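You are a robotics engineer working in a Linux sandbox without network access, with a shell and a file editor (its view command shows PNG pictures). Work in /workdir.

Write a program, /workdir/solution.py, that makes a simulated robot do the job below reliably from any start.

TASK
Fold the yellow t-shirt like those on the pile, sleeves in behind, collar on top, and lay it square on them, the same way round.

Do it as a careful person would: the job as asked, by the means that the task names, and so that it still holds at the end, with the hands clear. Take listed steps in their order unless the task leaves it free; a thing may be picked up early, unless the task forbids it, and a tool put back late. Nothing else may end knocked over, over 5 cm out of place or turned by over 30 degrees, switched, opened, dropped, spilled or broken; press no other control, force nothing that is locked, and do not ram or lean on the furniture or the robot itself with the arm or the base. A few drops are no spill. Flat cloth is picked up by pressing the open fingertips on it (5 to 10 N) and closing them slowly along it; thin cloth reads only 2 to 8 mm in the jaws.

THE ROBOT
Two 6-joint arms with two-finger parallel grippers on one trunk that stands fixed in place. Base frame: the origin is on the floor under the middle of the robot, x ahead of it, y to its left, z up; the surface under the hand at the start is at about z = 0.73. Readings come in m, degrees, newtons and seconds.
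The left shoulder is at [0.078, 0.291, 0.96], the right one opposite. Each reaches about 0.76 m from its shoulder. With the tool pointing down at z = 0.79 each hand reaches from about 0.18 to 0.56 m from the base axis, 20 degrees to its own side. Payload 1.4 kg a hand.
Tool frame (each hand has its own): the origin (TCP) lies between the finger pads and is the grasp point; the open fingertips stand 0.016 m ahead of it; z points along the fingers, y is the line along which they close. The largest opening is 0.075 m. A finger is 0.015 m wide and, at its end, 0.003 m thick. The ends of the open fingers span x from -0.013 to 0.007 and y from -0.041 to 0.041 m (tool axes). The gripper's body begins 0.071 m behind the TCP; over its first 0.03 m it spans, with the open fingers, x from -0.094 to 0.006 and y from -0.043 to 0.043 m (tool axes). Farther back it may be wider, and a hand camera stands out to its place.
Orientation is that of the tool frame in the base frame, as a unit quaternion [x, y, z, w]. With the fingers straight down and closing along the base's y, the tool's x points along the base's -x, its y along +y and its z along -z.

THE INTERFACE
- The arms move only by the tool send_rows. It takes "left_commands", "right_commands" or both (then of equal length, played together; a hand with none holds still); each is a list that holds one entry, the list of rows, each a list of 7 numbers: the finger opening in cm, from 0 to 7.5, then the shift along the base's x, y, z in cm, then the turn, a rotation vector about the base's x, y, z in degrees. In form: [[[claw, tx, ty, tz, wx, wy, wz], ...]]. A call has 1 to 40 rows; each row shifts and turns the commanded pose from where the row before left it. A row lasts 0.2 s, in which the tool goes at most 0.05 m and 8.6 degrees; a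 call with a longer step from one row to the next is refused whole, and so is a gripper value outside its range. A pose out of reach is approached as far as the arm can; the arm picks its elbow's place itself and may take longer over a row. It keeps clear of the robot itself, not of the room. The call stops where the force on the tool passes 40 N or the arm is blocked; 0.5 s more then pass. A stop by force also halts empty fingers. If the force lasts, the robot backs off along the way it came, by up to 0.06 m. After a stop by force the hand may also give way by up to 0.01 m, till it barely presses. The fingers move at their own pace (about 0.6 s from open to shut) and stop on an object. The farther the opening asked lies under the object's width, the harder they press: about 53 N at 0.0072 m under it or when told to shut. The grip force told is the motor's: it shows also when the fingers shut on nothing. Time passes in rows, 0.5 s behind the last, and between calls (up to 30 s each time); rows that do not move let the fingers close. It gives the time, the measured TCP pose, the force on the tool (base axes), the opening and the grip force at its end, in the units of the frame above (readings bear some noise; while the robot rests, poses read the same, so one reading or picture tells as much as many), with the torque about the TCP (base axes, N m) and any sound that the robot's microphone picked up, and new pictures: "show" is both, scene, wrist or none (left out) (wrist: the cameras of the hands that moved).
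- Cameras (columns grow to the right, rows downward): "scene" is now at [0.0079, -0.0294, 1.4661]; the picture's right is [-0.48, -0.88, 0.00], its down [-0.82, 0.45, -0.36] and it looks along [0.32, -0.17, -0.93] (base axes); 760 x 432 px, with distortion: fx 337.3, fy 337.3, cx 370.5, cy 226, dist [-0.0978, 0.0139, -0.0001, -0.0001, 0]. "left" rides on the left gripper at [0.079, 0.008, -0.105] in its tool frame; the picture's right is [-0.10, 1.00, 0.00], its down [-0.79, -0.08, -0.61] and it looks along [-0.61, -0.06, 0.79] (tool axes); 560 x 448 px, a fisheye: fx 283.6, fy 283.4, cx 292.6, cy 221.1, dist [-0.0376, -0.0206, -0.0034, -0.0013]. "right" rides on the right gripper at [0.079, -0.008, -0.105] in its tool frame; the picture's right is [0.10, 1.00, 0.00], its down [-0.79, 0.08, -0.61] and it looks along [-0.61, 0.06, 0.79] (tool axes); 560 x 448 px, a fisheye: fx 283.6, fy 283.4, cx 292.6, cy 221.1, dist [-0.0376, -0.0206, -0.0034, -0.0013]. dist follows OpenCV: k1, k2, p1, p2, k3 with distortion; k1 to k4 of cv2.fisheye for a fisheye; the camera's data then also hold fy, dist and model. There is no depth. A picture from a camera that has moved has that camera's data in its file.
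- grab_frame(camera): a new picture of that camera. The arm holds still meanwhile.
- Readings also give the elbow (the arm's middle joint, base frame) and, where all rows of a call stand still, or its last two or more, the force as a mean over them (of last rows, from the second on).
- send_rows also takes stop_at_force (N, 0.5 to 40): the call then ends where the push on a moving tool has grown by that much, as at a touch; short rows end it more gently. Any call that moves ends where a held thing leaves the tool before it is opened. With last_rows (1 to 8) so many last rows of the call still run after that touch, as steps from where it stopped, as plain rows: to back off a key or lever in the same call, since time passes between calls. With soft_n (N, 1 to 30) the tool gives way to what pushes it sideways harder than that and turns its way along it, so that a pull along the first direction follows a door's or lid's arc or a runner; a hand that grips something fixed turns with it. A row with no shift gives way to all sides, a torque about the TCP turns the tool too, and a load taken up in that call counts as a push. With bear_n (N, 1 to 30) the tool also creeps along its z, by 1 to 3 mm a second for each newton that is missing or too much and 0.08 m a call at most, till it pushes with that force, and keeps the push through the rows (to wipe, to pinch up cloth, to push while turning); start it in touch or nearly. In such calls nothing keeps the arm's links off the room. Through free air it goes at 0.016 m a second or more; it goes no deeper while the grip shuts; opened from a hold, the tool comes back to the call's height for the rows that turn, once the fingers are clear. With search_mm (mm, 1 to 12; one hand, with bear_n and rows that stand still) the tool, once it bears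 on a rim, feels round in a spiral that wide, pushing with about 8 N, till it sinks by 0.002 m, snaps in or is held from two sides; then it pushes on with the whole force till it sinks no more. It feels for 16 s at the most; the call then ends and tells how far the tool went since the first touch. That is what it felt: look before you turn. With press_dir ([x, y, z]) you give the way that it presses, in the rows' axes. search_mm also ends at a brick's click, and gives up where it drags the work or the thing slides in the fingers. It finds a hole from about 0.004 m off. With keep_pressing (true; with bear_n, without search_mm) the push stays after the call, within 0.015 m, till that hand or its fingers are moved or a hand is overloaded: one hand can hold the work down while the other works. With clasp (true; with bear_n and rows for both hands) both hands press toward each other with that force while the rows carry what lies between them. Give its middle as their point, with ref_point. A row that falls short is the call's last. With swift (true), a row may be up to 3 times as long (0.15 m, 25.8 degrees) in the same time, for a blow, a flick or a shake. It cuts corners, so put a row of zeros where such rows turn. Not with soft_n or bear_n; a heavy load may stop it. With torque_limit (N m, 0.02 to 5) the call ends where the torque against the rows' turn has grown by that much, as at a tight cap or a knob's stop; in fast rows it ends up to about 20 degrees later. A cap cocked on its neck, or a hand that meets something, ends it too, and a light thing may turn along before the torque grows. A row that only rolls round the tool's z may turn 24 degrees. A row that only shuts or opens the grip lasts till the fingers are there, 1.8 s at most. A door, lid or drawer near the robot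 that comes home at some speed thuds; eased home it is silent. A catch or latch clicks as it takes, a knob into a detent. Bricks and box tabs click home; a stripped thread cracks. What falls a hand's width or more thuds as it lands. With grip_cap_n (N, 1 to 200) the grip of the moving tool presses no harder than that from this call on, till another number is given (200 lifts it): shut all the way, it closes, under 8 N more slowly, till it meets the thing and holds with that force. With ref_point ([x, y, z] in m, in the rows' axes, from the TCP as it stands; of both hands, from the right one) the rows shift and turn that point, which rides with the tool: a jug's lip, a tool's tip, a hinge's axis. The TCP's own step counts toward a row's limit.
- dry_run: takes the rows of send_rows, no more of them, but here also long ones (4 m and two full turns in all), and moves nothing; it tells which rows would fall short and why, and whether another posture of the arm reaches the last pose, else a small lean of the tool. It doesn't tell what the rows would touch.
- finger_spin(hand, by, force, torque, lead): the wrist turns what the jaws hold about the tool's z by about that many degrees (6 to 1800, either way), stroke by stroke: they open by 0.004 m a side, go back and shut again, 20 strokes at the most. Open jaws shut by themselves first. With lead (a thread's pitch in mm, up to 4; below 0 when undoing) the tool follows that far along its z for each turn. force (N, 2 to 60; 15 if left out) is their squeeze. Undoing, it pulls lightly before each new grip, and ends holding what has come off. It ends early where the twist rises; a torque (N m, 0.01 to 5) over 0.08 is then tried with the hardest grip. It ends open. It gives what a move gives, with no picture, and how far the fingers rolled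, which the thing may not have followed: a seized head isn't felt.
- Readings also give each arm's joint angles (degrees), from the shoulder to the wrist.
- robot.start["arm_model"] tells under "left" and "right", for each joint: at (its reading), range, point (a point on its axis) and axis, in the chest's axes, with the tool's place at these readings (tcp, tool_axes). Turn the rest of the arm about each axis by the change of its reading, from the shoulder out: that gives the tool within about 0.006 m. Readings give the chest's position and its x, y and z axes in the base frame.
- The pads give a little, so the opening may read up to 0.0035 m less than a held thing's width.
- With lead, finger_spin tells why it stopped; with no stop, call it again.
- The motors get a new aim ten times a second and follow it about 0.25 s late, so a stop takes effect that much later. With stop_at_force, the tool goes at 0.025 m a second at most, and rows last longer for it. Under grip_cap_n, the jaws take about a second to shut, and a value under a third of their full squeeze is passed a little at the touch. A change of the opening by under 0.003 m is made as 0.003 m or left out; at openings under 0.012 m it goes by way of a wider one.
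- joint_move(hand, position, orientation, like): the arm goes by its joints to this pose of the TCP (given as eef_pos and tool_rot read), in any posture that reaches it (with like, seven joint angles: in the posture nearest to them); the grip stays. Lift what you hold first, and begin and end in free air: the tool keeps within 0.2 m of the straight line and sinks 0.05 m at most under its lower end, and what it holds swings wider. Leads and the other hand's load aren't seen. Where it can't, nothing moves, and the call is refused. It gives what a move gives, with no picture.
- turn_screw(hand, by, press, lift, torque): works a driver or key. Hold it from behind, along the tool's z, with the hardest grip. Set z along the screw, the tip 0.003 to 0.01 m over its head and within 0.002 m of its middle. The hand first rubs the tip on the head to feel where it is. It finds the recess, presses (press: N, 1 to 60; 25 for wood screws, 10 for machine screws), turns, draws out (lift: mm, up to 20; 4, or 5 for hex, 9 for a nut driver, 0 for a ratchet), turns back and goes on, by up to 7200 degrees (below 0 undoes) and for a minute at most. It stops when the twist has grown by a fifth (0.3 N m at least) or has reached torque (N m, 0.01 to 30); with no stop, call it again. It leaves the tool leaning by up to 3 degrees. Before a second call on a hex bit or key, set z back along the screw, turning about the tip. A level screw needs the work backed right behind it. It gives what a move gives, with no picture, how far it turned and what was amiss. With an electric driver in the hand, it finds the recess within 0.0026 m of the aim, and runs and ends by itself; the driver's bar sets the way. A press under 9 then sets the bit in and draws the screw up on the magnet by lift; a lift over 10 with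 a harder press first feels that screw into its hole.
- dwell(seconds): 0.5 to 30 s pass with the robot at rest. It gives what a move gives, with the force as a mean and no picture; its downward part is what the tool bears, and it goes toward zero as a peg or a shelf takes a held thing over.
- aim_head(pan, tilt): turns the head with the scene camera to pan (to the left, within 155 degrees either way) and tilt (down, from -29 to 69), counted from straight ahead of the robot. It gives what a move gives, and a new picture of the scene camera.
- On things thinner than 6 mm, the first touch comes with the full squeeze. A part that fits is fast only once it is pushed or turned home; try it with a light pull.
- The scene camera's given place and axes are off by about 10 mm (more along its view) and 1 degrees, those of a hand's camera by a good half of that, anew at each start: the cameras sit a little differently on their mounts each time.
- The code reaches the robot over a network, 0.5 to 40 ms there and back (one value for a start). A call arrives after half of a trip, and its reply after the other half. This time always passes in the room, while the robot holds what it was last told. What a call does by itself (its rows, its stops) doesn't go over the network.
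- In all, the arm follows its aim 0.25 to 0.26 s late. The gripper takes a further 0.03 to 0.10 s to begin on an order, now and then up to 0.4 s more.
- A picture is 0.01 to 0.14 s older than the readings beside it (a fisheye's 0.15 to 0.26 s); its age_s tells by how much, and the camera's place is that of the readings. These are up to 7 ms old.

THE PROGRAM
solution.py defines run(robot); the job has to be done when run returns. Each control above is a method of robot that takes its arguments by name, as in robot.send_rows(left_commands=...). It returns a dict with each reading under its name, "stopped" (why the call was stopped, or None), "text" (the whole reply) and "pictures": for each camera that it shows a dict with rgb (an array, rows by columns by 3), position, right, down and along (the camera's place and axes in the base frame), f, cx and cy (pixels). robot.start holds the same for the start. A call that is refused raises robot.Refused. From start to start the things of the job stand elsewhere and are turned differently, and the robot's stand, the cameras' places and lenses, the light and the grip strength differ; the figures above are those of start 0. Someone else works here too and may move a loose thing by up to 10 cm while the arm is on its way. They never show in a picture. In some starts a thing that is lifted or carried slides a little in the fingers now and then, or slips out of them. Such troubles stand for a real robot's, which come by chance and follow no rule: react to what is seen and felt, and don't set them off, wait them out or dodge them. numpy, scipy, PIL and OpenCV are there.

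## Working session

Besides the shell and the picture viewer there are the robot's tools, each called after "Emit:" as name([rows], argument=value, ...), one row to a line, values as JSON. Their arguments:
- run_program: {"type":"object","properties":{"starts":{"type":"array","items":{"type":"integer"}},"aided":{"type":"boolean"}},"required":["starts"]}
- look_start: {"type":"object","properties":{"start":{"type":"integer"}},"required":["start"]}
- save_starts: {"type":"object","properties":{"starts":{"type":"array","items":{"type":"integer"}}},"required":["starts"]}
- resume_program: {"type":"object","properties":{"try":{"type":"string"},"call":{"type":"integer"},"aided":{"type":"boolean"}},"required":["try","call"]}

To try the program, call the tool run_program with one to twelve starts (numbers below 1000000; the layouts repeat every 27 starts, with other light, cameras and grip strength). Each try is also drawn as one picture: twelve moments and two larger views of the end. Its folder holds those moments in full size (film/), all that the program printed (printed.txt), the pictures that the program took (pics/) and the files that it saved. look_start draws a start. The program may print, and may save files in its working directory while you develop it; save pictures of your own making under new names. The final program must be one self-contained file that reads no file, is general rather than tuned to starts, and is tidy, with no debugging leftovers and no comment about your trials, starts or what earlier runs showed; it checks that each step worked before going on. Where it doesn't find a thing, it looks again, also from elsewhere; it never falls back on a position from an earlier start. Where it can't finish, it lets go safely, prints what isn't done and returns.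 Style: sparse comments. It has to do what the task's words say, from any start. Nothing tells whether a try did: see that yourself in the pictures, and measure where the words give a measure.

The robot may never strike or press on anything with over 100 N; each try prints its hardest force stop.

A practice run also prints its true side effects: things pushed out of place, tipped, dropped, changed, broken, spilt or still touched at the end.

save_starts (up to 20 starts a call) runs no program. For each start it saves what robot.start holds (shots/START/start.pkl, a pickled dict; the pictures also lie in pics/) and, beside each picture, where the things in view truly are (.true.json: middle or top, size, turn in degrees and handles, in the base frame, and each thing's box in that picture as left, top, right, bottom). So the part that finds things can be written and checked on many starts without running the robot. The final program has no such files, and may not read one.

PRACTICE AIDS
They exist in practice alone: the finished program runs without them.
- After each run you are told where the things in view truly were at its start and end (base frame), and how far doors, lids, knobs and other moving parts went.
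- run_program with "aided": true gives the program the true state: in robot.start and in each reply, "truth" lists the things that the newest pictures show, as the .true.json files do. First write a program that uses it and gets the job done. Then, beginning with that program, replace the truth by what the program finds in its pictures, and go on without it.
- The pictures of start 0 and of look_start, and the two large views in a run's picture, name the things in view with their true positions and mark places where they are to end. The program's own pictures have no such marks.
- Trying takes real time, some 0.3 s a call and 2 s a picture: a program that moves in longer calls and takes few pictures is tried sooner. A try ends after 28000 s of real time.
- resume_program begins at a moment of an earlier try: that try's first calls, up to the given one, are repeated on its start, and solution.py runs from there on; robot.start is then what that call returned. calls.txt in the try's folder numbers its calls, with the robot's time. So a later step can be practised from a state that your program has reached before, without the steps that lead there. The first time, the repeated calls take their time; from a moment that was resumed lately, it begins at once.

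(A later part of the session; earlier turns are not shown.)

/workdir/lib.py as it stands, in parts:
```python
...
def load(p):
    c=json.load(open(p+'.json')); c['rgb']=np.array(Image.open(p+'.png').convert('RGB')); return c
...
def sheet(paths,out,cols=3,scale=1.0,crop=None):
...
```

View /workdir/v/a.png

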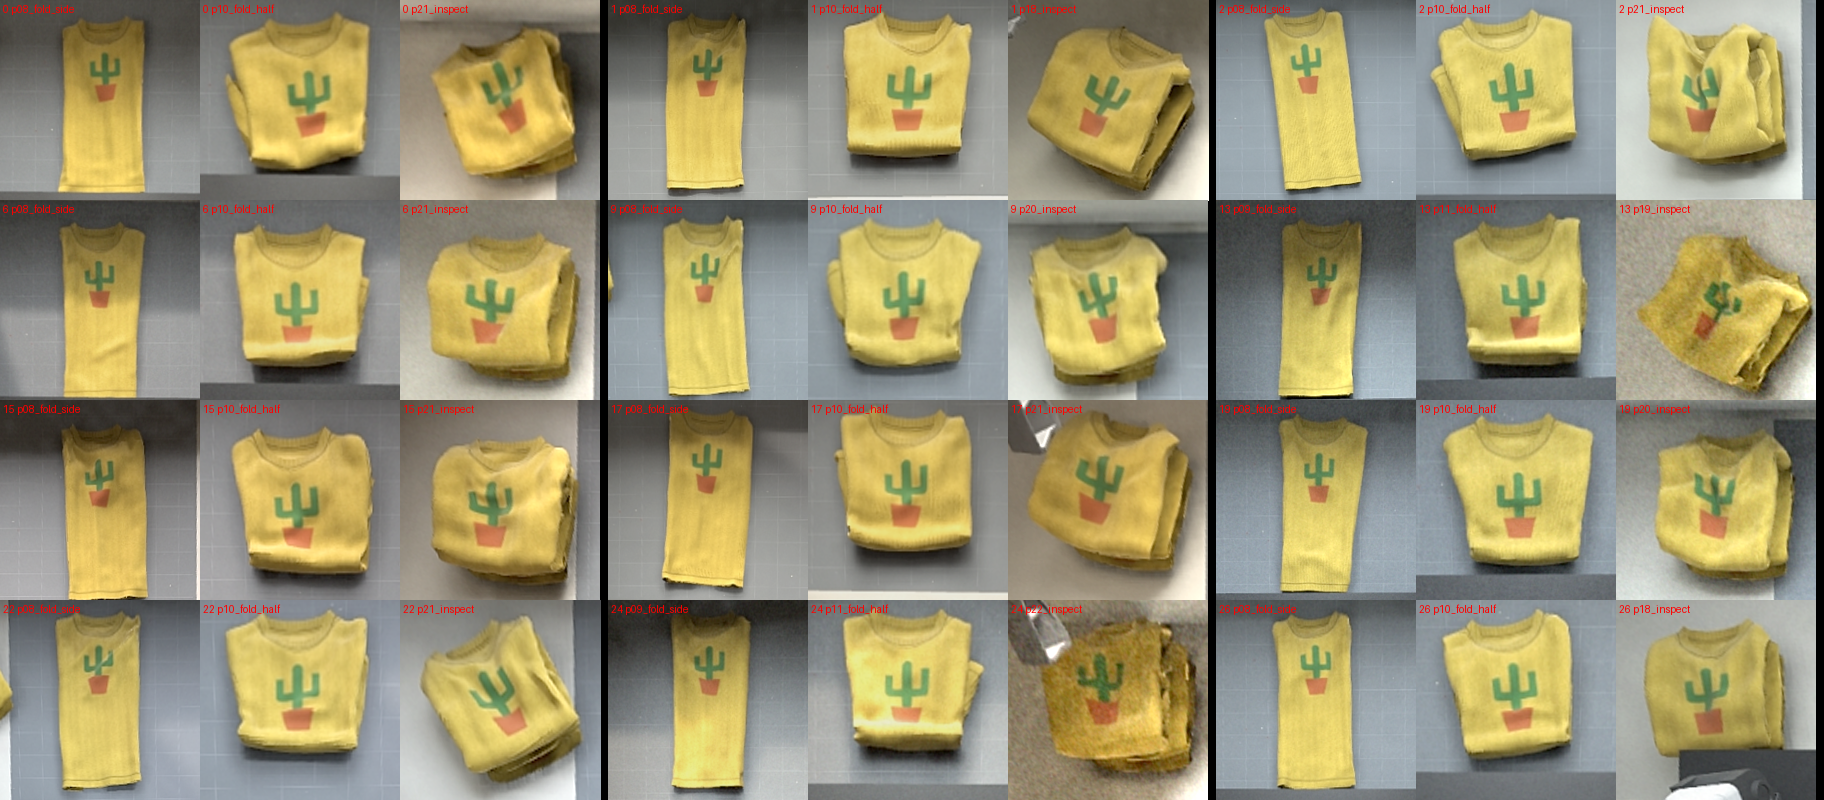

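View /workdir/v/b.png

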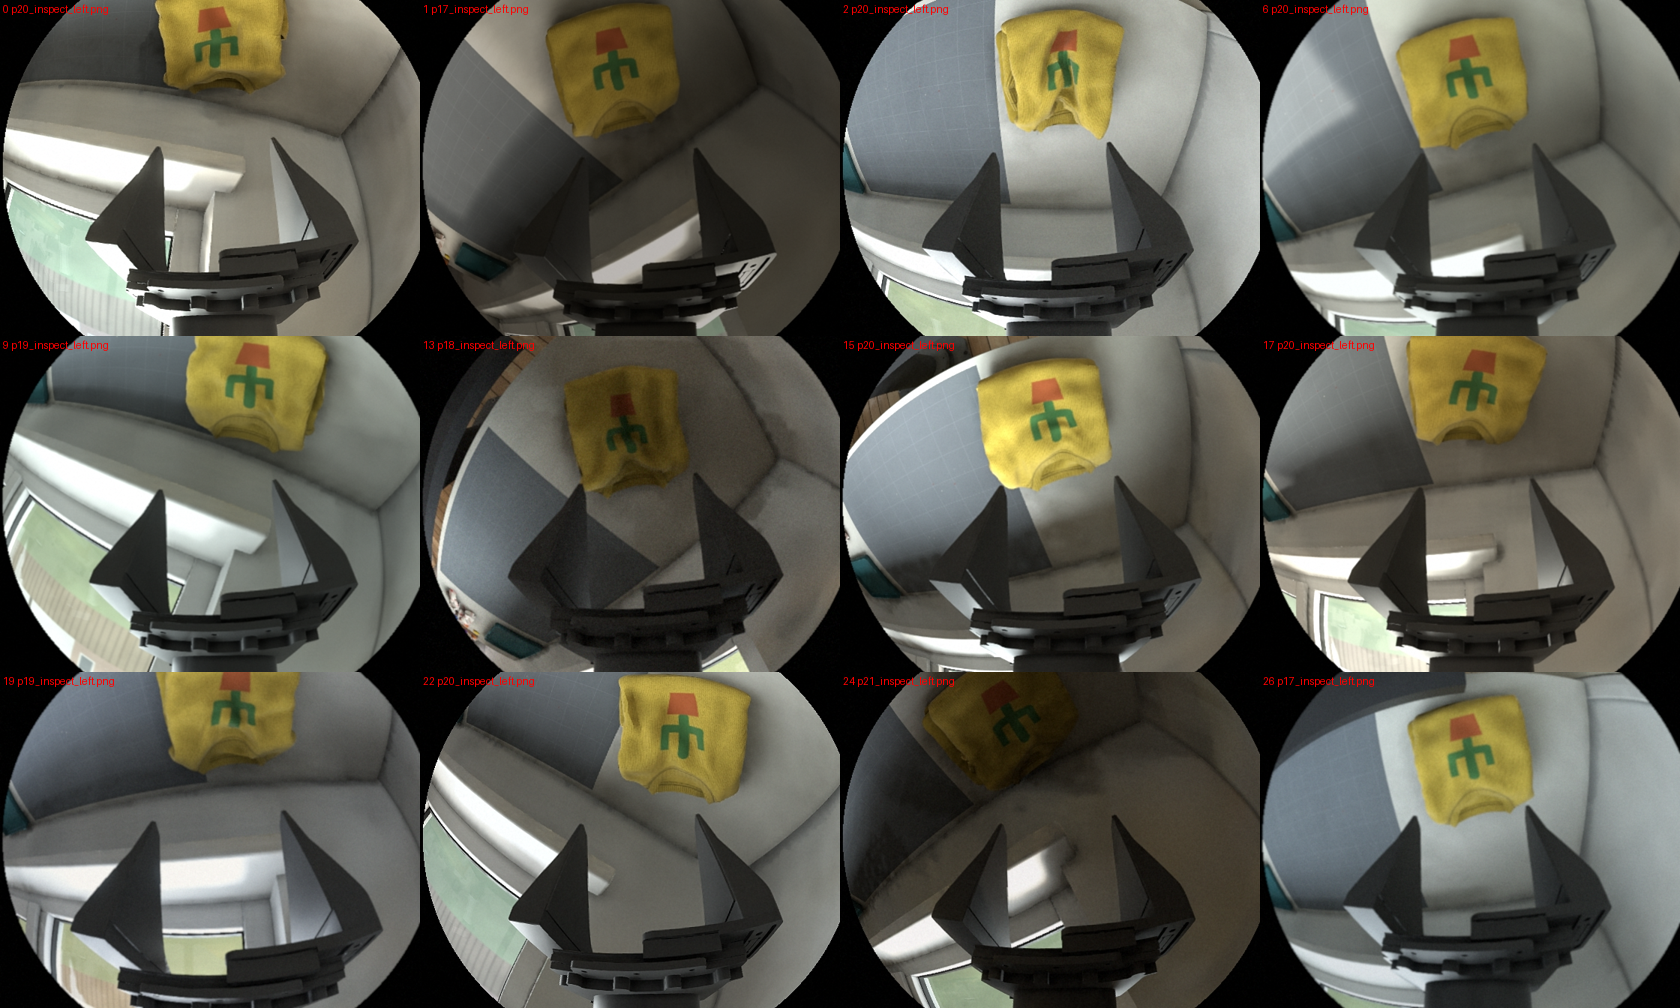

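```bash
cd /workdir && python3 - <<'E'
import json,glob
p=sorted(glob.glob('runs/033_start1/p*look_inspect_scene.json'))[-1]
T=json.load(open(p))['truth']
for t in T:
    if 'shirt' in t['name']: print(t)
E
cat lib.py | head -60; cat src/1_head.py src/2_kin.py
```

```text
{'name': 'yellow t-shirt', 'centre': [0.498, 0.38, 0.785], 'corners': [[0.542, 0.252, 0.782], [0.615, 0.424, 0.765], [0.461, 0.493, 0.791], [0.382, 0.343, 0.781]], 'top_z': 0.815, 'own_corners': [[0.57, 0.396, 0.788], [0.532, 0.315, 0.782], [0.545, 0.382, 0.776], [0.545, 0.378, 0.784]], 'lies_open': 0.3, 'neck': [0.594, 0.32, 0.771]}
{'name': 'folded yellow t-shirt', 'centre': [0.498, 0.363, 0.76], 'size': [0.18, 0.199, 0.02], 'yaw': -117.0, 'tilt': 0, 'foot_top_z': [0.75, 0.771]}
{'name': 'folded yellow t-shirt', 'centre': [0.49, 0.37, 0.74], 'size': [0.18, 0.199, 0.02], 'yaw': -119.0, 'tilt': 0, 'foot_top_z': [0.727, 0.752]}
import numpy as np, cv2, json, pickle
from PIL import Image
def project(cam, P):
    P=np.asarray(P,float); d=P-np.asarray(cam['position'])
    x=d@np.asarray(cam['right']); y=d@np.asarray(cam['down']); z=d@np.asarray(cam['along'])
    k=cam['dist']
    if cam['model']=='fisheye':
        r=np.hypot(x,y)+1e-12; th=np.arctan2(r,z); t2=th*th
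        td=th*(1+t2*(k[0]+t2*(k[1]+t2*(k[2]+t2*k[3])))); u=td*x/r; v=td*y/r; ok=th<1.2
    else:
        zz=np.maximum(z,1e-6); a=x/zz; b=y/zz; r2=a*a+b*b; s=1+r2*(k[0]+r2*(k[1]+r2*k[4]))
        u=a*s+2*k[2]*a*b+k[3]*(r2+2*a*a); v=b*s+k[2]*(r2+2*b*b)+2*k[3]*a*b; ok=(z>0)&(r2<3.5)
    return np.where(ok,cam['f']*u+cam['cx'],-9), np.where(ok,cam['fy']*v+cam['cy'],-9)
def topview(cam,z=0.732,x=(0.1,0.8),y=(-0.5,0.7),res=0.001):
    X,Y=np.meshgrid(np.arange(x[1],x[0],-res),np.arange(y[1],y[0],-res),indexing='ij')
    u,v=project(cam,np.stack([X,Y,np.full_like(X,z)],-1))
    return cv2.remap(np.ascontiguousarray(cam['rgb']),u.astype('f4'),v.astype('f4'),cv2.INTER_CUBIC)
def grid(im,x,y,res,step=0.05):
    im=im.copy()
    for gx in np.arange(np.ceil(x[0]/step),x[1]/step)*step:
        r=int(round((x[1]-gx)/res)); im[min(r,im.shape[0]-1),::6]=(255,0,255); cv2.putText(im,'%.2f'%gx,(0,r),0,0.4,(255,0,0))
    for gy in np.arange(np.ceil(y[0]/step),y[1]/step)*step:
        c=int(round((y[1]-gy)/res)); im[::6,min(c,im.shape[1]-1)]=(255,0,255); cv2.putText(im,'%.2f'%gy,(c,12),0,0.35,(255,0,0))
    return im
def load(p):
    c=json.load(open(p+'.json')); c['rgb']=np.array(Image.open(p+'.png').convert('RGB')); return c
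def ray(cam,u,v):
    p=np.array([[[u,v]]],float); K=np.array([[cam['f'],0,cam['cx']],[0,cam['fy'],cam['cy']],[0,0,1]])
    if cam['model']=='fisheye': q=cv2.fisheye.undistortPoints(p,K,np.array(cam['dist'],float))[0,0]
    else: q=cv2.undistortPoints(p,K,np.array(cam['dist'],float))[0,0]
    d=q[0]*np.array(cam['right'])+q[1]*np.array(cam['down'])+np.array(cam['along']); return d/np.linalg.norm(d)
def sheet(paths,out,cols=3,scale=1.0,crop=None):
    from PIL import ImageDraw
    ims=[]
    for p in paths:
        im=Image.open(p).convert('RGB')
        if crop and 'scene' in p or crop and 'film' in p: im=im.crop(crop)
        im=im.resize((int(im.width*scale),int(im.height*scale)),Image.BICUBIC); ImageDraw.Draw(im).text((3,3),p.split('/')[-1],fill='red'); ims.append(im)
    w=max(i.width for i in ims);h=max(i.height for i in ims)
    W=Image.new('RGB',(w*cols,h*((len(ims)+cols-1)//cols)))
    for i,im in enumerate(ims): W.paste(im,(i%cols*w,i//cols*h))
    W.save(out)
"""Folds the flat t-shirt (sides under, then the lower half under) and lays it on the pile."""
import cv2
import numpy as np
from scipy.ndimage import binary_fill_holes, map_coordinates
from scipy.optimize import least_squares
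from scipy.spatial.transform import Rotation as Rot

A = np.array
UP = A([0, 0, 1.0])
SIDE = {'left': 1, 'right': -1}
TABLE = 0.73
PILE_HEIGHT = 0.041
TIP = A([0.004, 0, 0.016])
ONE_PLY, TWO_PLIES, ALL_PLIES = 0.002, 0.0029, 0.0055


class Unfinished(Exception):
    """The job cannot go on."""


class Again(Unfinished):
    """A step has to begin anew."""


class Unseen(Again):
    """A thing has to be looked for from elsewhere."""


def unit(a):
    return A([np.cos(np.radians(a)), np.sin(np.radians(a)), 0])


def heading_of(d):
    return np.degrees(np.arctan2(d[1], d[0]))


def dot(a, b):
    return (a * b).sum(-1, keepdims=True)


def other(hand):
    return 'left' if hand == 'right' else 'right'


def turn(angles):
    """(yaw, tilt, lean): tilt points the fingers ahead along yaw, lean to the left of it."""
    a = np.asarray(angles, float)
    return Rot.from_euler('ZXY', a[..., [0, 2, 1]] * [1, 1, -1] + [0, 0, 180], degrees=True)


def angles_of(R):
    e = (R * turn((0, 0, 0)).inv()).as_euler('ZXY', degrees=True)
    return A([e[0], -e[2], e[1]])


class Frame:
    """A place and heading on the table: u runs toward the collar, v to the left of that."""

    def __init__(self, origin, heading):
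        self.origin, self.heading = A([*origin[:2], TABLE]), heading
        self.e, self.n = unit(heading), unit(heading + 90)

    def at(self, u, v=0.0, z=0.0):
        return self.origin + self.e * u + self.n * v + UP * z

    def local(self, P):
        return (P[..., :2] - self.origin[:2]) @ A([self.e[:2], self.n[:2]]).T

    def moved(self, u, v=0.0, angle=0.0):
        return Frame(self.at(u, v), self.heading + angle)

    def swung(self, v, angle):
        """The frame after moving sideways along an arc."""
        return self.moved(0, 0, angle / 2).moved(0, v, angle / 2)

    def toward(self, goal, share):
        return Frame(self.origin + (goal.origin - self.origin) * share, self.heading + (goal.heading - self.heading) * share)

    def distance(self, frame):
        return np.linalg.norm(self.origin - frame.origin)


# ---------------------------------------------------------------- the arms' shape and reach

SHELL = A([[x, y, z, 0.004] for x in (-0.092, 0.004) for y in (-0.052, 0.052) for z in (-0.073, -0.101)]
          + [[0.079 + a, b, -0.105 + c, 0.004] for a in (-0.015, 0.015) for b in (-0.015, 0.015) for c in (-0.015, 0.015)]
          + [[-0.06, 0, -0.045, 0.006], [-0.03, 0, -0.02, 0.006], [-0.044, 0, -0.125, 0.033]])
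HAND_BALLS = A([[-0.06, -0.025, -0.09, 0.022], [-0.06, 0.025, -0.09, 0.022], [-0.02, -0.02, -0.084, 0.022],
                [-0.02, 0.02, -0.084, 0.022], [-0.047, 0, -0.135, 0.027], [0.079, 0, -0.11, 0.018],
                [0.04, 0, -0.118, 0.008], [-0.02, 0, -0.035, 0.02], [0, 0, 0, 0.015]])
WRIST_BALLS = A([[0.005, 0.009, 0.031], [0.07, 0.021, 0.032], [0.074, -0.009, 0.03], [0.012, 0.078, 0.037],
                 [0.009, 0.056, 0.045]])
FORE_BALLS = A([[0.008, 0, 0.044], [0.049, 0, 0.03], [0.09, 0.02, 0.033], [0.13, 0.035, 0.038], [0.17, 0.04, 0.04],
                [0.21, 0.04, 0.04], [0.252, 0, 0.05]])
RADII = np.r_[HAND_BALLS[:, 3], WRIST_BALLS[:, 2], FORE_BALLS[:, 2], 0.07, 0.05, 0.045, 0.045]
UPPER, FORE, WRIST = 0.264, 0.2521, 0.0739
STIFFNESS = A([80, 85, 100, 18, 20, 30])


def chain(hand, tip, M):
    """Joint places, joint axes and joint overshoots of an arm, for tool axes M (n, 3, 3)."""
    base = A([0.06, 0.3 * SIDE[hand], 0.96])
    wrist = tip - M @ (TIP + [0.044, 0, 0.1675])
    er = (wrist - base) * [1, 1, 0]
    er /= np.sqrt(dot(er, er))
    z = M[..., 2]
    pitch = np.arctan2(dot(z, er), z[:, 2:]) % (2 * np.pi)
    fore = wrist - WRIST * (np.sin(pitch) * er + np.cos(pitch) * UP)
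    r, h = dot(fore - base, er) - 0.02, fore[:, 2:] - base[2]
    span = np.hypot(r, h)
    bend = np.arccos(np.clip((span ** 2 - UPPER ** 2 - FORE ** 2) / (2 * UPPER * FORE), -1, 1))
    q2 = np.arctan2(r, h) - np.arctan2(FORE * np.sin(bend), UPPER + FORE * np.cos(bend))
    q4 = np.degrees(pitch - q2 - bend) - 13.74
    out = np.sin(pitch) * UP - np.cos(pitch) * er
    q6 = np.degrees(np.arctan2(dot(M[..., 1], out), -dot(M[..., 0], out)))
    shoulder = base + 0.02 * er
    elbow = shoulder + UPPER * (np.sin(q2) * er + np.cos(q2) * UP)
    across = np.cross(UP, er)
    places = np.stack([base + 0 * er, shoulder, elbow, fore, wrist, wrist], 1)
    axes = np.stack([UP + 0 * er, across, across, across, out, z], 1)
    return places, axes, np.hstack([span - 0.497, 0.15 - span, 0.002 * (abs(q4) - 82), 0.002 * (abs(q6) - 112)])


def pressing(hand, tip, R, force):
    """The pose to ask of the soft joints so that the tip stays in its pose and presses down with this force."""
    if not force:
        return tip, R
    places, axes, _ = chain(hand, tip, R.as_matrix()[None])
    bends = -force * np.cross(axes[0], tip - places[0])[:, 2] / STIFFNESS
    for place, axis, bend in list(zip(places[0], axes[0], bends))[::-1]:
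        spin = Rot.from_rotvec(axis * bend)
        tip, R = place + spin.apply(tip - place), spin * R
    return tip, R


def arm_balls(hand, tip, M):
    places, axes, joints = chain(hand, tip, M)
    shoulder, elbow, fore, wrist = (places[:, i, None] for i in range(1, 5))
    along = (elbow - fore) / FORE
    balls = [tip + (HAND_BALLS[:, :3] - TIP) @ M.transpose(0, 2, 1),
             wrist + WRIST_BALLS[:, :1] * axes[:, 4, None] + WRIST_BALLS[:, 1:2] * (fore - wrist) / WRIST,
             fore + FORE_BALLS[:, :1] * along + FORE_BALLS[:, 1:2] * np.cross(axes[:, 2, None], along),
             shoulder + (elbow - shoulder) * A([[0], [0.25], [0.5], [0.75]])]
    return np.hstack(balls), joints


def outside(*gaps):
    g = np.stack(gaps)
    return np.sqrt((np.maximum(g, 0) ** 2).sum(0)) + np.minimum(g.max(0), 0)


class Stop:
    """A point of a path: fingertip places on the map, tool angles and opening (cm) by hand."""

    def __init__(self, tips, angles=None, claw=None, press=0.0, step=0.04, rows=1):
        self.tips, self.angles, self.press, self.step, self.rows = tips, angles or {}, press, step, rows
        self.claw = claw if isinstance(claw, dict) else {} if claw is None else dict.fromkeys(tips, claw)


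class Room:
    """What the arms have to keep clear of: table, walls, sill, stand, pile and each other."""

    def __init__(self, drift, wall, pile):
        self.drift, self.wall, self.pile, self.pile_height = drift, wall, pile, PILE_HEIGHT
        self.side = max(0.58, pile.origin[1] + 0.25)

    def strain(self, tips, angles):
        """Overshoots (m) of reach and clearance for angles (n, hands, 3)."""
        over, arms = [], []
        for i, (hand, tip) in enumerate(tips.items()):
            M = turn(angles[:, i]).as_matrix()
            tip = tip - self.drift[hand]
            balls, joints = arm_balls(hand, tip, M)
            arms.append(balls)
            P = np.hstack([tip + (SHELL[:, :3] - TIP) @ M.transpose(0, 2, 1), balls[:, 9:15]])
            x, y, z = np.moveaxis(P, -1, 0)
            stand = np.minimum(outside(x - 0.165, z - 0.865, 0.79 - z), outside(np.hypot(x - 0.06, abs(y) - 0.3) - 0.068, z - 1.02))
            P = P + self.drift[hand]
            x, y, z = np.moveaxis(P, -1, 0)
            u, v = np.moveaxis(abs(self.pile.local(P)), -1, 0)
            gaps = [np.where(np.arange(P.shape[1]) < 16, z - TABLE, 1), self.wall - x, self.side - y, stand,
                    outside(self.wall - 0.062 - x, abs(z - 0.915) - 0.02) - 0.014,
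                    outside(u - 0.105, v - 0.095, z - TABLE - self.pile_height)]
            over += [joints, 0.012 - (np.stack(gaps, 1) - np.r_[SHELL[:, 3], RADII[9:15] + 0.003]).min(2)]
        if len(arms) == 2:
            apart = np.linalg.norm(arms[0][:, :, None] - arms[1][:, None], axis=3) - RADII[:, None] - RADII
            over.append(0.036 - apart.min((1, 2))[:, None])
        return np.hstack(over)

    def postures(self, stop, stiff=(1.5, 1, 1), guess=None):
        """The angles nearest to the stop's that are in reach and clear, their overshoot and their cost."""
        hands = list(stop.tips)
        wish = A([stop.angles[h] for h in hands], float).ravel()
        weight = A([stiff[h] if isinstance(stiff, dict) else stiff for h in hands]).ravel()

        def cost(X):
            over = self.strain(stop.tips, X.reshape(len(X), -1, 3))
            return np.hstack([(X - wish) * weight, 8000 * np.maximum(over, 0)])

        def slope(x):
            c = cost(np.vstack([x, x + 0.05 * np.eye(len(x))]))
            return (c[1:] - c[0]).T / 0.05

        first = A([{**stop.angles, **(guess or {})}[h] for h in hands], float).ravel()
        best = None
        for k in ([0, 0, 0], [0, 20, 0], [0, -12, 0], [25, 10, 0], [-25, 10, 0]):
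            fit = least_squares(lambda x: cost(x[None])[0], first + np.tile(k, len(hands)), slope, max_nfev=25, xtol=1e-3, ftol=1e-3)
            if best is None or fit.cost < best.cost:
                best = fit
            if best.fun[len(wish):].max() < 12:
                break
        return dict(zip(hands, best.x.reshape(-1, 3))), best.fun[len(wish):].max() / 8000, best.cost

    def route(self, stops, stiff=(1.5, 1, 1), guess=None):
        for stop in stops:
            stop.angles = guess = self.postures(stop, stiff, guess)[0]
        return stops


class Arms:
    """Plays paths as rows. A hand's drift is its fingertips' place on the map less their reading; its skew is the same for its lean."""

    def __init__(self, robot):
        self.robot, self.last = robot, robot.start
        self.aim = {h: self.read(h) for h in SIDE}
        self.asked = dict(self.aim)
        self.claw = {h: min(7.5, 100 * self.gap(h)) for h in SIDE}
        self.drift = {h: np.zeros(3) for h in SIDE}
        self.skew, self.lack = dict.fromkeys(SIDE, 0.0), dict.fromkeys(SIDE, 0.0)

    def read(self, hand):
        R = Rot.from_quat(self.last[hand + '_tool_rot'])
        return A(self.last[hand + '_eef_pos']) + R.apply(TIP), R

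    def gap(self, hand):
        return self.last[hand + '_finger_gap']

    def thickness(self, hand):
        """Cloth reads thinner once the full squeeze has set in."""
        return self.gap(hand) + 0.0008 * (self.last[hand + '_finger_force'] > 25)

    def holds(self, hand, least=ONE_PLY):
        return least < self.thickness(hand) < 0.02

    def tip(self, hand):
        return self.aim[hand][0] + self.drift[hand]

    def angles(self):
        return {h: angles_of(self.aim[h][1]) + [0, 0, self.skew[h]] for h in SIDE}

    def rows(self, stops):
        rows = {h: [] for h in SIDE if any(h in stop.tips for stop in stops)}
        for stop in stops:
            before, claws = dict(self.asked), dict(self.claw)
            for h, tip in stop.tips.items():
                R = turn(np.subtract(stop.angles[h], (0, 0, self.skew[h]))) if h in stop.angles else self.aim[h][1]
                self.aim[h] = tip - self.drift[h], R
                self.lack[h] *= stop.press > 0
                self.asked[h] = pressing(h, *self.aim[h], stop.press + self.lack[h])
            self.claw.update(stop.claw)
            shifts = {h: self.asked[h][0] - before[h][0] for h in rows}
            spins = {h: (self.asked[h][1] * before[h][1].inv()).as_rotvec(degrees=True) for h in rows}
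            n = int(np.ceil(max(stop.rows, *(np.linalg.norm(shifts[h]) / stop.step for h in rows),
                                *(np.linalg.norm(spins[h]) / 8 for h in rows))))
            f = np.arange(n + 1)[:, None] / n
            for h in rows:
                tcp = shifts[h] * f - (Rot.from_rotvec(spins[h] * f, degrees=True) * before[h][1]).apply(TIP)
                claw = np.clip(claws[h] + (self.claw[h] - claws[h]) * f[1:], 0, 7.5)
                rows[h] += np.hstack([claw, 100 * np.diff(tcp, axis=0), np.tile(spins[h] / n, (n, 1))]).tolist()
        return rows

    def go(self, stops, show=None):
        """True if the whole path was played."""
        rows = self.rows(stops)
        count = len(next(iter(rows.values())))
        for i in range(0, count, 40):
            extra = {'show': show} if show and i + 40 >= count else {}
            self.last = self.robot.send_rows(**{h + '_commands': [r[i:i + 40]] for h, r in rows.items()}, **extra)
            if self.last['stopped'] or 'out of reach' in self.last['text']:
                for h in rows:
                    self.aim[h] = self.asked[h] = self.read(h)
                return False
        return True

    def must(self, stops, show=None):
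        if not self.go(stops, show):
            if self.last['stopped'] or max(np.linalg.norm(self.tip(h) - p) for h, p in stops[-1].tips.items()) > 0.014:
                raise Again('an arm is held up on its way')

    def feel(self, hands, force):
        """Takes the table's height from hands that press on it, and the force that they lack."""
        for hand in hands:
            tip, R = self.aim[hand]
            high, give = self.read(hand)[0][2] - tip[2], tip[2] - pressing(hand, tip, R, 1)[0][2]
            self.drift[hand] = self.drift[hand] - UP * high
            self.lack[hand] = np.clip(force - self.last[hand + '_wrist_force'][2] + high / give, -1.5, 3)
```

```bash
cd /workdir && cat src/3_see.py; ls runs/033_start2 runs/033_start2/film
```

```text
# ---------------------------------------------------------------- seeing

RES = 0.002
ORIGIN = A([0.08, -0.56])
GRID = ORIGIN + RES * np.stack(np.mgrid[:370, :660], -1)
HALF = [(0, 0.1505), (0.232, 0.15), (0.217, 0.187), (0.299, 0.238), (0.323, 0.2), (0.347, 0.157), (0.361, 0.122),
        (0.382, 0.069), (0.397, 0.051), (0.387, 0.031), (0.384, 0.012)]
OUTLINE = HALF + [(u, -v) for u, v in HALF[::-1]]
LENGTH, PRINT = 0.397, 0.269


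def axes_of(cam):
    return A([cam['right'], cam['down'], cam['along']])


def project(cam, P):
    x, y, z = np.moveaxis((P - cam['position']) @ axes_of(cam).T, -1, 0)
    k = cam['dist']
    if cam['model'] == 'fisheye':
        r = np.hypot(x, y) + 1e-12
        t = np.arctan2(r, z)
        scale = t * np.polyval([*k[3::-1], 1], t * t) / r
    else:
        z = np.maximum(z, 0.05)
        scale = np.polyval([k[4], k[1], k[0], 1], np.minimum((x * x + y * y) / z ** 2, 3)) / z
    return np.stack([cam['f'] * x * scale + cam['cx'], cam['fy'] * y * scale + cam['cy']], -1)


def fisheye_rays(cam, pixels):
    p = (pixels - [cam['cx'], cam['cy']]) / [cam['f'], cam['fy']]
    r = t = np.sqrt(dot(p, p)) + 1e-9
    for _ in range(8):
        t = r / np.polyval([*cam['dist'][3::-1], 1], np.minimum(t * t, 1.3))
    return np.hstack([p / r * np.sin(t), np.cos(t)]) @ axes_of(cam)


def morph(mask, kind, size):
    return cv2.morphologyEx(mask.astype('u1'), kind, np.ones((size, size), 'u1')) > 0


def colours(rgb):
    """Masks of the cloth, and of the green and red parts of its print."""
    r, g, b = np.moveaxis(cv2.GaussianBlur(np.ascontiguousarray(rgb), (0, 0), 0.7).astype('f4'), -1, 0)
    top, tint, size = np.maximum(r, g) + 12, np.log((r + 4) / (g + 4)), rgb.shape[0] // 5 | 1
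    yellow = (np.minimum(r, g) - b) / top > 0.3
    plain = (yellow & (abs(tint - 0.15) < 0.2)).astype('f4')
    usual = (cv2.blur(tint * plain, (size, size)) + 0.0015) / (cv2.blur(plain, (size, size)) + 0.01)
    inside = morph(yellow, cv2.MORPH_CLOSE, size)
    green = inside & (tint < usual - 0.27) & ((g - b) / top > 0.14)
    red = inside & (tint > np.maximum(usual + 0.27, 0.38)) & ((r - b) / top > 0.45)
    return morph(yellow | green | red, cv2.MORPH_CLOSE, 3), green, red


def largest(mask):
    """The mask without its lesser pieces."""
    _, label, stats, _ = cv2.connectedComponentsWithStats(mask.astype('u1'))
    area = np.r_[0, stats[1:, cv2.CC_STAT_AREA]]
    return (area > 0.3 * area.max())[label]


def pieces(mask, least):
    count, label, stats, _ = cv2.connectedComponentsWithStats(mask.astype('u1'))
    return [label == i for i in range(1, count) if stats[i, cv2.CC_STAT_AREA] * RES ** 2 > least]


def border(mask):
    """Places (row, column) half way between the pixels of a mask and their neighbours outside it."""
    return np.vstack([np.argwhere(mask[1:] != mask[:-1]) + [0.5, 0], np.argwhere(mask[:, 1:] != mask[:, :-1]) + [0, 0.5]])


def distance_field(mask):
    outer, inner = (cv2.distanceTransform(m.astype('u1'), cv2.DIST_L2, 0) for m in (~mask, mask))
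    field = np.where(mask, 0.5 - inner, np.minimum(outer, 200) - 0.5) * RES
    return lambda P: map_coordinates(field, ((P[:, :2] - ORIGIN) / RES).T, order=1, mode='nearest')


def drawn(shirt):
    corners = (A([shirt.at(u, v)[:2] for u, v in OUTLINE]) - ORIGIN)[:, ::-1] / RES
    return cv2.fillPoly(np.zeros(GRID.shape[:2], 'u1'), [np.round(corners * 16).astype('i4')], 1, shift=4) > 0


class Layer:
    """Edges on the map that a hand camera's edges of the same colour mask are matched with."""

    def __init__(self, colour, mask, height, blur, trusted=None):
        self.colour, self.field, self.z, self.blur = colour, distance_field(mask), TABLE + height, blur
        self.trusted = trusted or (lambda P: True)


class View:
    """The scene picture as seen from straight above, true for things of the given height."""

    def __init__(self, cam, height):
        self.height = height
        pixels = project(cam, np.dstack([GRID, np.full(GRID.shape[:2], TABLE + height)])).astype('f4')
        self.rgb = cv2.remap(np.ascontiguousarray(cam['rgb']), pixels[..., 0], pixels[..., 1], cv2.INTER_CUBIC)
        self.cloth, self.green, self.red = colours(self.rgb)

    def prints(self):
        """A frame for each print in view, at the middle of its green part."""
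        pots = [GRID[m].mean(0) for m in pieces(self.red, 2e-4)]
        found = []
        for m in pieces(morph(self.green, cv2.MORPH_DILATE, 3), 8e-4):
            plant = GRID[m & self.green].mean(0)
            pot = min(pots, key=lambda p: np.linalg.norm(p - plant), default=plant)
            if 0.025 < np.linalg.norm(plant - pot) < 0.07:
                found.append(Frame(plant, heading_of(plant - pot)))
        return found

    def garment(self, mark):
        """The cloth that bears this print."""
        cell = tuple(np.round((mark.origin[:2] - ORIGIN) / RES).astype(int))
        for m in pieces(morph(self.cloth, cv2.MORPH_OPEN, 3), 0.01):
            m = binary_fill_holes(m)
            if m[cell]:
                return m
        raise Unseen('no cloth is seen round the print')

    def sides(self, frame, mask, rows):
        """The left and right edges (v) of the cloth at these places along it (u)."""
        u, v = frame.local(GRID[mask]).T
        bands = [v[abs(u - row) < 0.004] for row in rows]
        return A([(b.max(), b.min()) if len(b) else (0, 0) for b in bands])

    def straightened(self, mark, mask, first, last):
        """The print's frame, set on the line midway between the cloth's sides."""
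        rows = np.linspace(first, last, 15)
        middle = self.sides(mark, mask, rows).mean(1)
        i, j = np.triu_indices(len(rows), 3)
        slope = np.median((middle[j] - middle[i]) / (rows[j] - rows[i]))
        return mark.moved(0, np.median(middle - slope * rows), np.degrees(slope))

    def print_layers(self, blur):
        return [Layer(1, self.green, self.height, blur), Layer(2, self.red, self.height, blur)]

    def wall(self, shirt):
        """The mat's far edge shows where the wall begins."""
        collar = shirt.at(LENGTH)
        level = np.log(np.median(self.rgb[:, abs(GRID[0, :, 1] - collar[1]) < 0.17, 0], 1) + 8.0)
        x, rise = GRID[2:-2, 0, 0], level[4:] - level[:-4]
        edges = x[(x > collar[0] + 0.006) & (x < collar[0] + 0.25) & (rise > 0.13)]
        return (edges[0] if len(edges) else collar[0]) + 0.017

    def flat_shirt(self, mark, folded=0):
        """The frame of a flat shirt (origin at the hem), the share of its outline that agrees, and its scale."""
        def open_part(uv):
            return (uv[:, 0] > 0.06) & (abs(uv[:, 1]) < 0.27) & (uv[:, 1] * folded < 0.045)

        model, frame = Frame((0.3, 0), 0), mark.moved(-PRINT)
        field = distance_field(drawn(model))
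        P = ORIGIN + RES * border(self.garment(mark))
        P = P[open_part(frame.local(P))]

        def misses(x):
            return np.r_[field(Frame(x[:2], x[2]).local(P) / x[3] + model.origin[:2]), (x[3] - 1) * (5 if folded else 0.2)]

        x = [*frame.origin[:2], frame.heading, 1]
        for scale in (0.01, 0.003):
            x = least_squares(misses, x, loss='soft_l1' if scale > 0.005 else 'cauchy', f_scale=scale, x_scale=[0.01, 0.01, 2, 0.02]).x
        frame = Frame(x[:2], x[2]).moved((x[3] - 1) * PRINT)
        rim = ORIGIN + RES * border(drawn(frame))
        return frame, np.mean(abs(distance_field(self.cloth)(rim[open_part(frame.local(rim))])) < 0.012), x[3]


def finger_ends(tip, R, gap):
    return tip + R.apply([[0.003, s * (gap / 2 + 0.0015), 0] for s in (-1, 1)])


def lens_shift(cam, tip, R, gap):
    """The hand camera's true place less its given one (tool axes), from the dark fingertips against the cloth."""
    red = cv2.GaussianBlur(np.ascontiguousarray(cam['rgb']), (0, 0), 0.6)[..., 0].astype('f4')
    ends, seen = finger_ends(tip, R, gap), []
    for col, row in np.round(project(cam, ends)).astype(int):
        patch = red[row - 45:row + 55, col - 45:col + 46]
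        dark = patch < 0.5 * (np.percentile(patch[:12], 30) + np.percentile(patch[-15:], 10))
        label = cv2.connectedComponents(dark.astype('u1'))[1]
        finger = np.argwhere(label == np.bincount(label[-1], dark[-1]).argmax())
        top = finger[:, 0].min()
        if top < 3:
            return None
        seen.append([col - 45 + finger[finger[:, 0] < top + 3, 1].mean(), row - 45 + top])
    rays = fisheye_rays(cam, A(seen))
    across = np.eye(3) - rays[:, :, None] * rays[:, None]
    shift = R.inv().apply(np.linalg.solve(across.sum(0), np.einsum('nij,nj->i', across, ends)) - cam['position'])
    return shift if np.linalg.norm(shift) < 0.035 else None


def locate(cam, tip, R, gap, layers, prior, doubt):
    """The fingertips' place and lean on the map less their readings, and the share of the picture's edges that agree."""
    prior = prior * [1, 1, 0]
    cloth, *prints = colours(cam['rgb'])
    masks = [binary_fill_holes(morph(largest(cloth), cv2.MORPH_CLOSE, 7)), *prints]
    ends = project(cam, finger_ends(tip, R, gap))
    middle, span = ends.mean(0), abs(ends[1, 0] - ends[0, 0]) / 2
    sets = []
    for layer in layers:
        pixels = border(masks[layer.colour])[::5, ::-1]
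        right, down = (pixels - middle).T
        free = ((down < -12) | (abs(right) > span + 25 + 0.8 * down)) & (down < 110)
        free &= np.hypot(pixels[:, 0] - cam['cx'], pixels[:, 1] - cam['cy']) < 0.93 * cam['f']
        rays = fisheye_rays(cam, pixels[free])
        reach = (layer.z - cam['position'][2]) / np.minimum(rays[:, 2], -1e-3)
        P = cam['position'] + prior + rays * reach[:, None]
        keep = (reach < 0.35) & (rays[:, 2] < -0.25) & (abs(layer.field(P)) < 0.1) & layer.trusted(P)
        sets.append((rays[keep], layer, np.hypot(layer.blur, 0.007 * reach[keep] / rays[keep, 2])))
    count = sum(len(rays) for rays, *_ in sets)
    if count < 25:
        return prior, 0.0, 0.0

    def misses(x):
        spin = Rot.from_rotvec(x[3:]).as_matrix()
        eye, out = tip + x[:3] + spin @ (cam['position'] - tip), []
        for rays, layer, blur in sets:
            rays = rays @ spin.T
            out.append(layer.field(eye + rays * (layer.z - eye[2]) / np.minimum(rays[:, 2:], -0.05)) / blur)
        return np.concatenate(out)

    spread = A([doubt, doubt, 0.003, 0.05, 0.05, 0.06])
    x = start = np.r_[prior, 0, 0, 0]
    for wide in (8, 3, 1.2):
        def cost(x):
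            m = misses(x)
            return np.r_[np.sign(m) * wide * np.sqrt(np.log1p((m / wide) ** 2) * 25 / count), (x - start) / spread]

        x = least_squares(cost, x, x_scale=spread, max_nfev=25, xtol=1e-4, ftol=1e-4).x
    locate.info = x, count  # DEBUG
    return x[:3], angles_of(Rot.from_rotvec(x[3:]) * R)[2] - angles_of(R)[2], np.mean(abs(misses(x)) < 1.5)


runs/033_start2:
calls.txt
film
film.png
log.txt
p01_look_work_scene.json
p01_look_work_scene.png
p02_calibrate_left.json
p02_calibrate_left.png
p02_calibrate_right.json
p02_calibrate_right.png
p03_fold_side_left.json
p03_fold_side_left.png
p03_fold_side_right.json
p03_fold_side_right.png
p04_fold_side_left.json
p04_fold_side_left.png
p04_fold_side_right.json
p04_fold_side_right.png
p05_look_fold_side_scene.json
p05_look_fold_side_scene.png
p06_fold_side_left.json
p06_fold_side_left.png
p06_fold_side_right.json
p06_fold_side_right.png
p07_fold_side_left.json
p07_fold_side_left.png
p07_fold_side_right.json
p07_fold_side_right.png
p08_look_fold_side_scene.json
p08_look_fold_side_scene.png
p09_fold_half_left.json
p09_fold_half_left.png
p09_fold_half_right.json
p09_fold_half_right.png
p10_look_fold_half_scene.json
p10_look_fold_half_scene.png
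p11_push_pile_left.json
p11_push_pile_left.png
p12_look_push_pile_scene.json
p12_look_push_pile_scene.png
p13_stack_left.json
p13_stack_left.png
p13_stack_right.json
p13_stack_right.png
p14_gather_left.json
p14_gather_left.png
p14_gather_right.json
p14_gather_right.png
p15_lift_left.json
p15_lift_left.png
p15_lift_right.json
p15_lift_right.png
p15_lift_scene.json
p15_lift_scene.png
p16_stack_left.json
p16_stack_left.png
p16_stack_right.json
p16_stack_right.png
p16_stack_scene.json
p16_stack_scene.png
p17_stack_left.json
p17_stack_left.png
p17_stack_right.json
p17_stack_right.png
p18_look_stack_scene.json
p18_look_stack_scene.png
p19_look_push_pile_scene.json
p19_look_push_pile_scene.png
p20_inspect_left.json
p20_inspect_left.png
p21_look_inspect_scene.json
p21_look_inspect_scene.png
pics
printed.txt
solution.py

runs/033_start2/film:
00_0s.png
01_11s.png
02_26s.png
03_42s.png
04_58s.png
05_72s.png
06_93s.png
07_102s.png
08_124s.png
09_146s.png
10_164s.png
11_172s.png
```

```bash
cd /workdir && cat lg.sh; python3 - <<'E'
import lib
r='runs/033_start2/'
lib.sheet([r+f for f in ['p14_gather_left.png','p14_gather_right.png','p15_lift_left.png','p15_lift_right.png','p16_stack_left.png','p16_stack_right.png','p17_stack_left.png','p17_stack_right.png']]+['runs/033_start13/'+f for f in ['p14_lift_left.png','p14_lift_right.png','p16_stack_left.png','p16_stack_right.png']],'v/b.png',4,0.8)
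E
grep -n -A40 '#packet' runs/033_start2/log.txt | grep -v truth | cut -c1-200
```

```text
#!/bin/bash
# run start from to
grep -v '^calib\|#lens\|#sides\|^variant\|^look_\|^let_go' runs/$1_start$2/log.txt | sed 's/ \+r[0-9]* t/ t/; s/(the readings.*//; s/Fz /F/g; s/ 0\./ ./g' | cut -c1-170 | sed -n "$3,$4p"
71:  #packet [0.376,0.009,0.73] 11.128 [[0.087,-0.092],[0.093,-0.097],[0.099,-0.102],[0.102,-0.107],[0.084,-0.11]] 0.211
72-gather           r967 t121.6 | l 0.347 0.090 0.789 (11 12 -13) e[0,-1,5] Fz 0 g 66.3/0 | r 0.389 -0.075 0.796 (11 18 12) e[3,3,6] Fz 2 g 66.0/0
73-   locate l change [1,10] d [12,16,0] rot [1,-1,2] k 0.91 n 230
74-   locate r change [0,2] d [9,-3,-1] rot [-2,1,-2] k 0.94 n 256
75-gather           r984 t124.1 | l 0.347 0.073 0.740 (11 11 -13) e[-1,0,0] Fz 1 g 66.3/0 | r 0.384 -0.073 0.744 (11 18 13) e[3,0,3] Fz 4 g 65.9/0
76-gather           r999 t125.0 | l 0.346 0.073 0.740 (11 11 -13) e[-2,1,-1] Fz 3 g 66.2/0 | r 0.384 -0.073 0.744 (11 18 13) e[2,0,0] Fz 2 g 66.0/0
77-gather           r1071 t128.7 | l 0.354 0.048 0.738 (11 12 -20) e[1,3,4] Fz 8 g 8.1/15 | r 0.378 -0.051 0.739 (10 17 20) e[2,-5,1] Fz 8 g 3.9/51
78-gather           r1096 t130.5 | r 0.375 -0.072 0.782 (10 16 14) e[-6,1,-6] Fz -2 g 65.8/0
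79-gather           r1116 t131.4 | l 0.357 0.044 0.740 (10 12 -31) e[4,-2,4] Fz 3 g 7.7/12
80-gather           r1160 t133.1 | r 0.380 -0.066 0.746 (11 17 14) e[0,1,2] Fz 0 g 74.8/0
81-gather           r1182 t134.0 | r 0.378 -0.066 0.744 (11 17 14) e[-2,0,-2] Fz 5 g 74.6/0
82-gather           r1259 t137.2 | r 0.375 -0.039 0.741 (10 17 20) e[2,-3,3] Fz 6 g 6.7/8
83-lift             r1313 t139.6 | l 0.322 0.044 0.890 (11 11 -35) e[-3,5,-10] Fz -2 g 7.5/12 | r 0.343 -0.042 0.894 (10 16 35) e[-1,-2,-9] Fz -2 g 6.3/5
85-  #pile print 0.000 -0.116
86-stack            r1421 t145.5 | l 0.328 0.454 0.886 (-1 12 -34) e[2,0,5] Fz 2 g 7.5/11 | r 0.331 0.382 0.888 (-2 17 59) e[1,-1,3] Fz 0 g 6.3/5
88-stack            r1470 t148.8 | l 0.364 0.456 0.797 (-2 12 -34) e[-2,3,4] Fz 2 g 7.5/12 | r 0.369 0.386 0.810 (-1 20 69) e[-1,5,13] Fz 3 g 6.3/6
89-stack            r1512 t151.9 | l 0.366 0.510 0.904 (-1 14 -27) e[-2,-2,-8] Fz -1 g 29.8/0 | r 0.365 0.321 0.922 (-5 16 67) e[-3,0,-16] Fz -2 g 30.2/0
90-look_stack       r1520 t155.8 | l 0.350 0.322 1.078 (0 49 0) e[-2,0,-2] Fz 3 g 29.8/0 | r 0.361 -0.308 1.080 (0 49 0) e[1,3,-4] Fz -3 g 30.2/0
92-push_pile        r1524 t160.2 | l 0.352 0.270 0.793 (-91 -11 0) e[1,-4,4] Fz 1 g 74.8/0
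93-push_pile        r1537 t162.5 | l 0.363 0.342 0.736 (-85 -11 0) e[1,-4,0] Fz 0 g 74.8/0
94-push_pile        r1540 t164.2 | l 0.361 0.300 0.871 (-85 -12 0) e[-5,0,-9] Fz -1 g 74.8/0
95-look_push_pile   r1545 t167.4 | l 0.352 0.321 1.079 (0 49 0) e[-1,-1,0] Fz 2 g 74.8/0 | r 0.361 -0.309 1.081 (0 49 0) e[1,2,-3] Fz -1 g 30.2/0
97-  #top [-0.011,0.016] -7.546
98-inspect          r1549 t169.7 | l 0.353 0.427 0.971 (6 0 1) e[-1,-3,1] Fz -2 g 74.8/0
99-look_inspect     r1553 t171.9 | l 0.350 0.324 1.081 (0 49 0) e[-3,1,1] Fz 2 g 74.8/0 | r 0.361 -0.309 1.082 (0 49 0) e[1,2,-3] Fz -1 g 30.2/0
```

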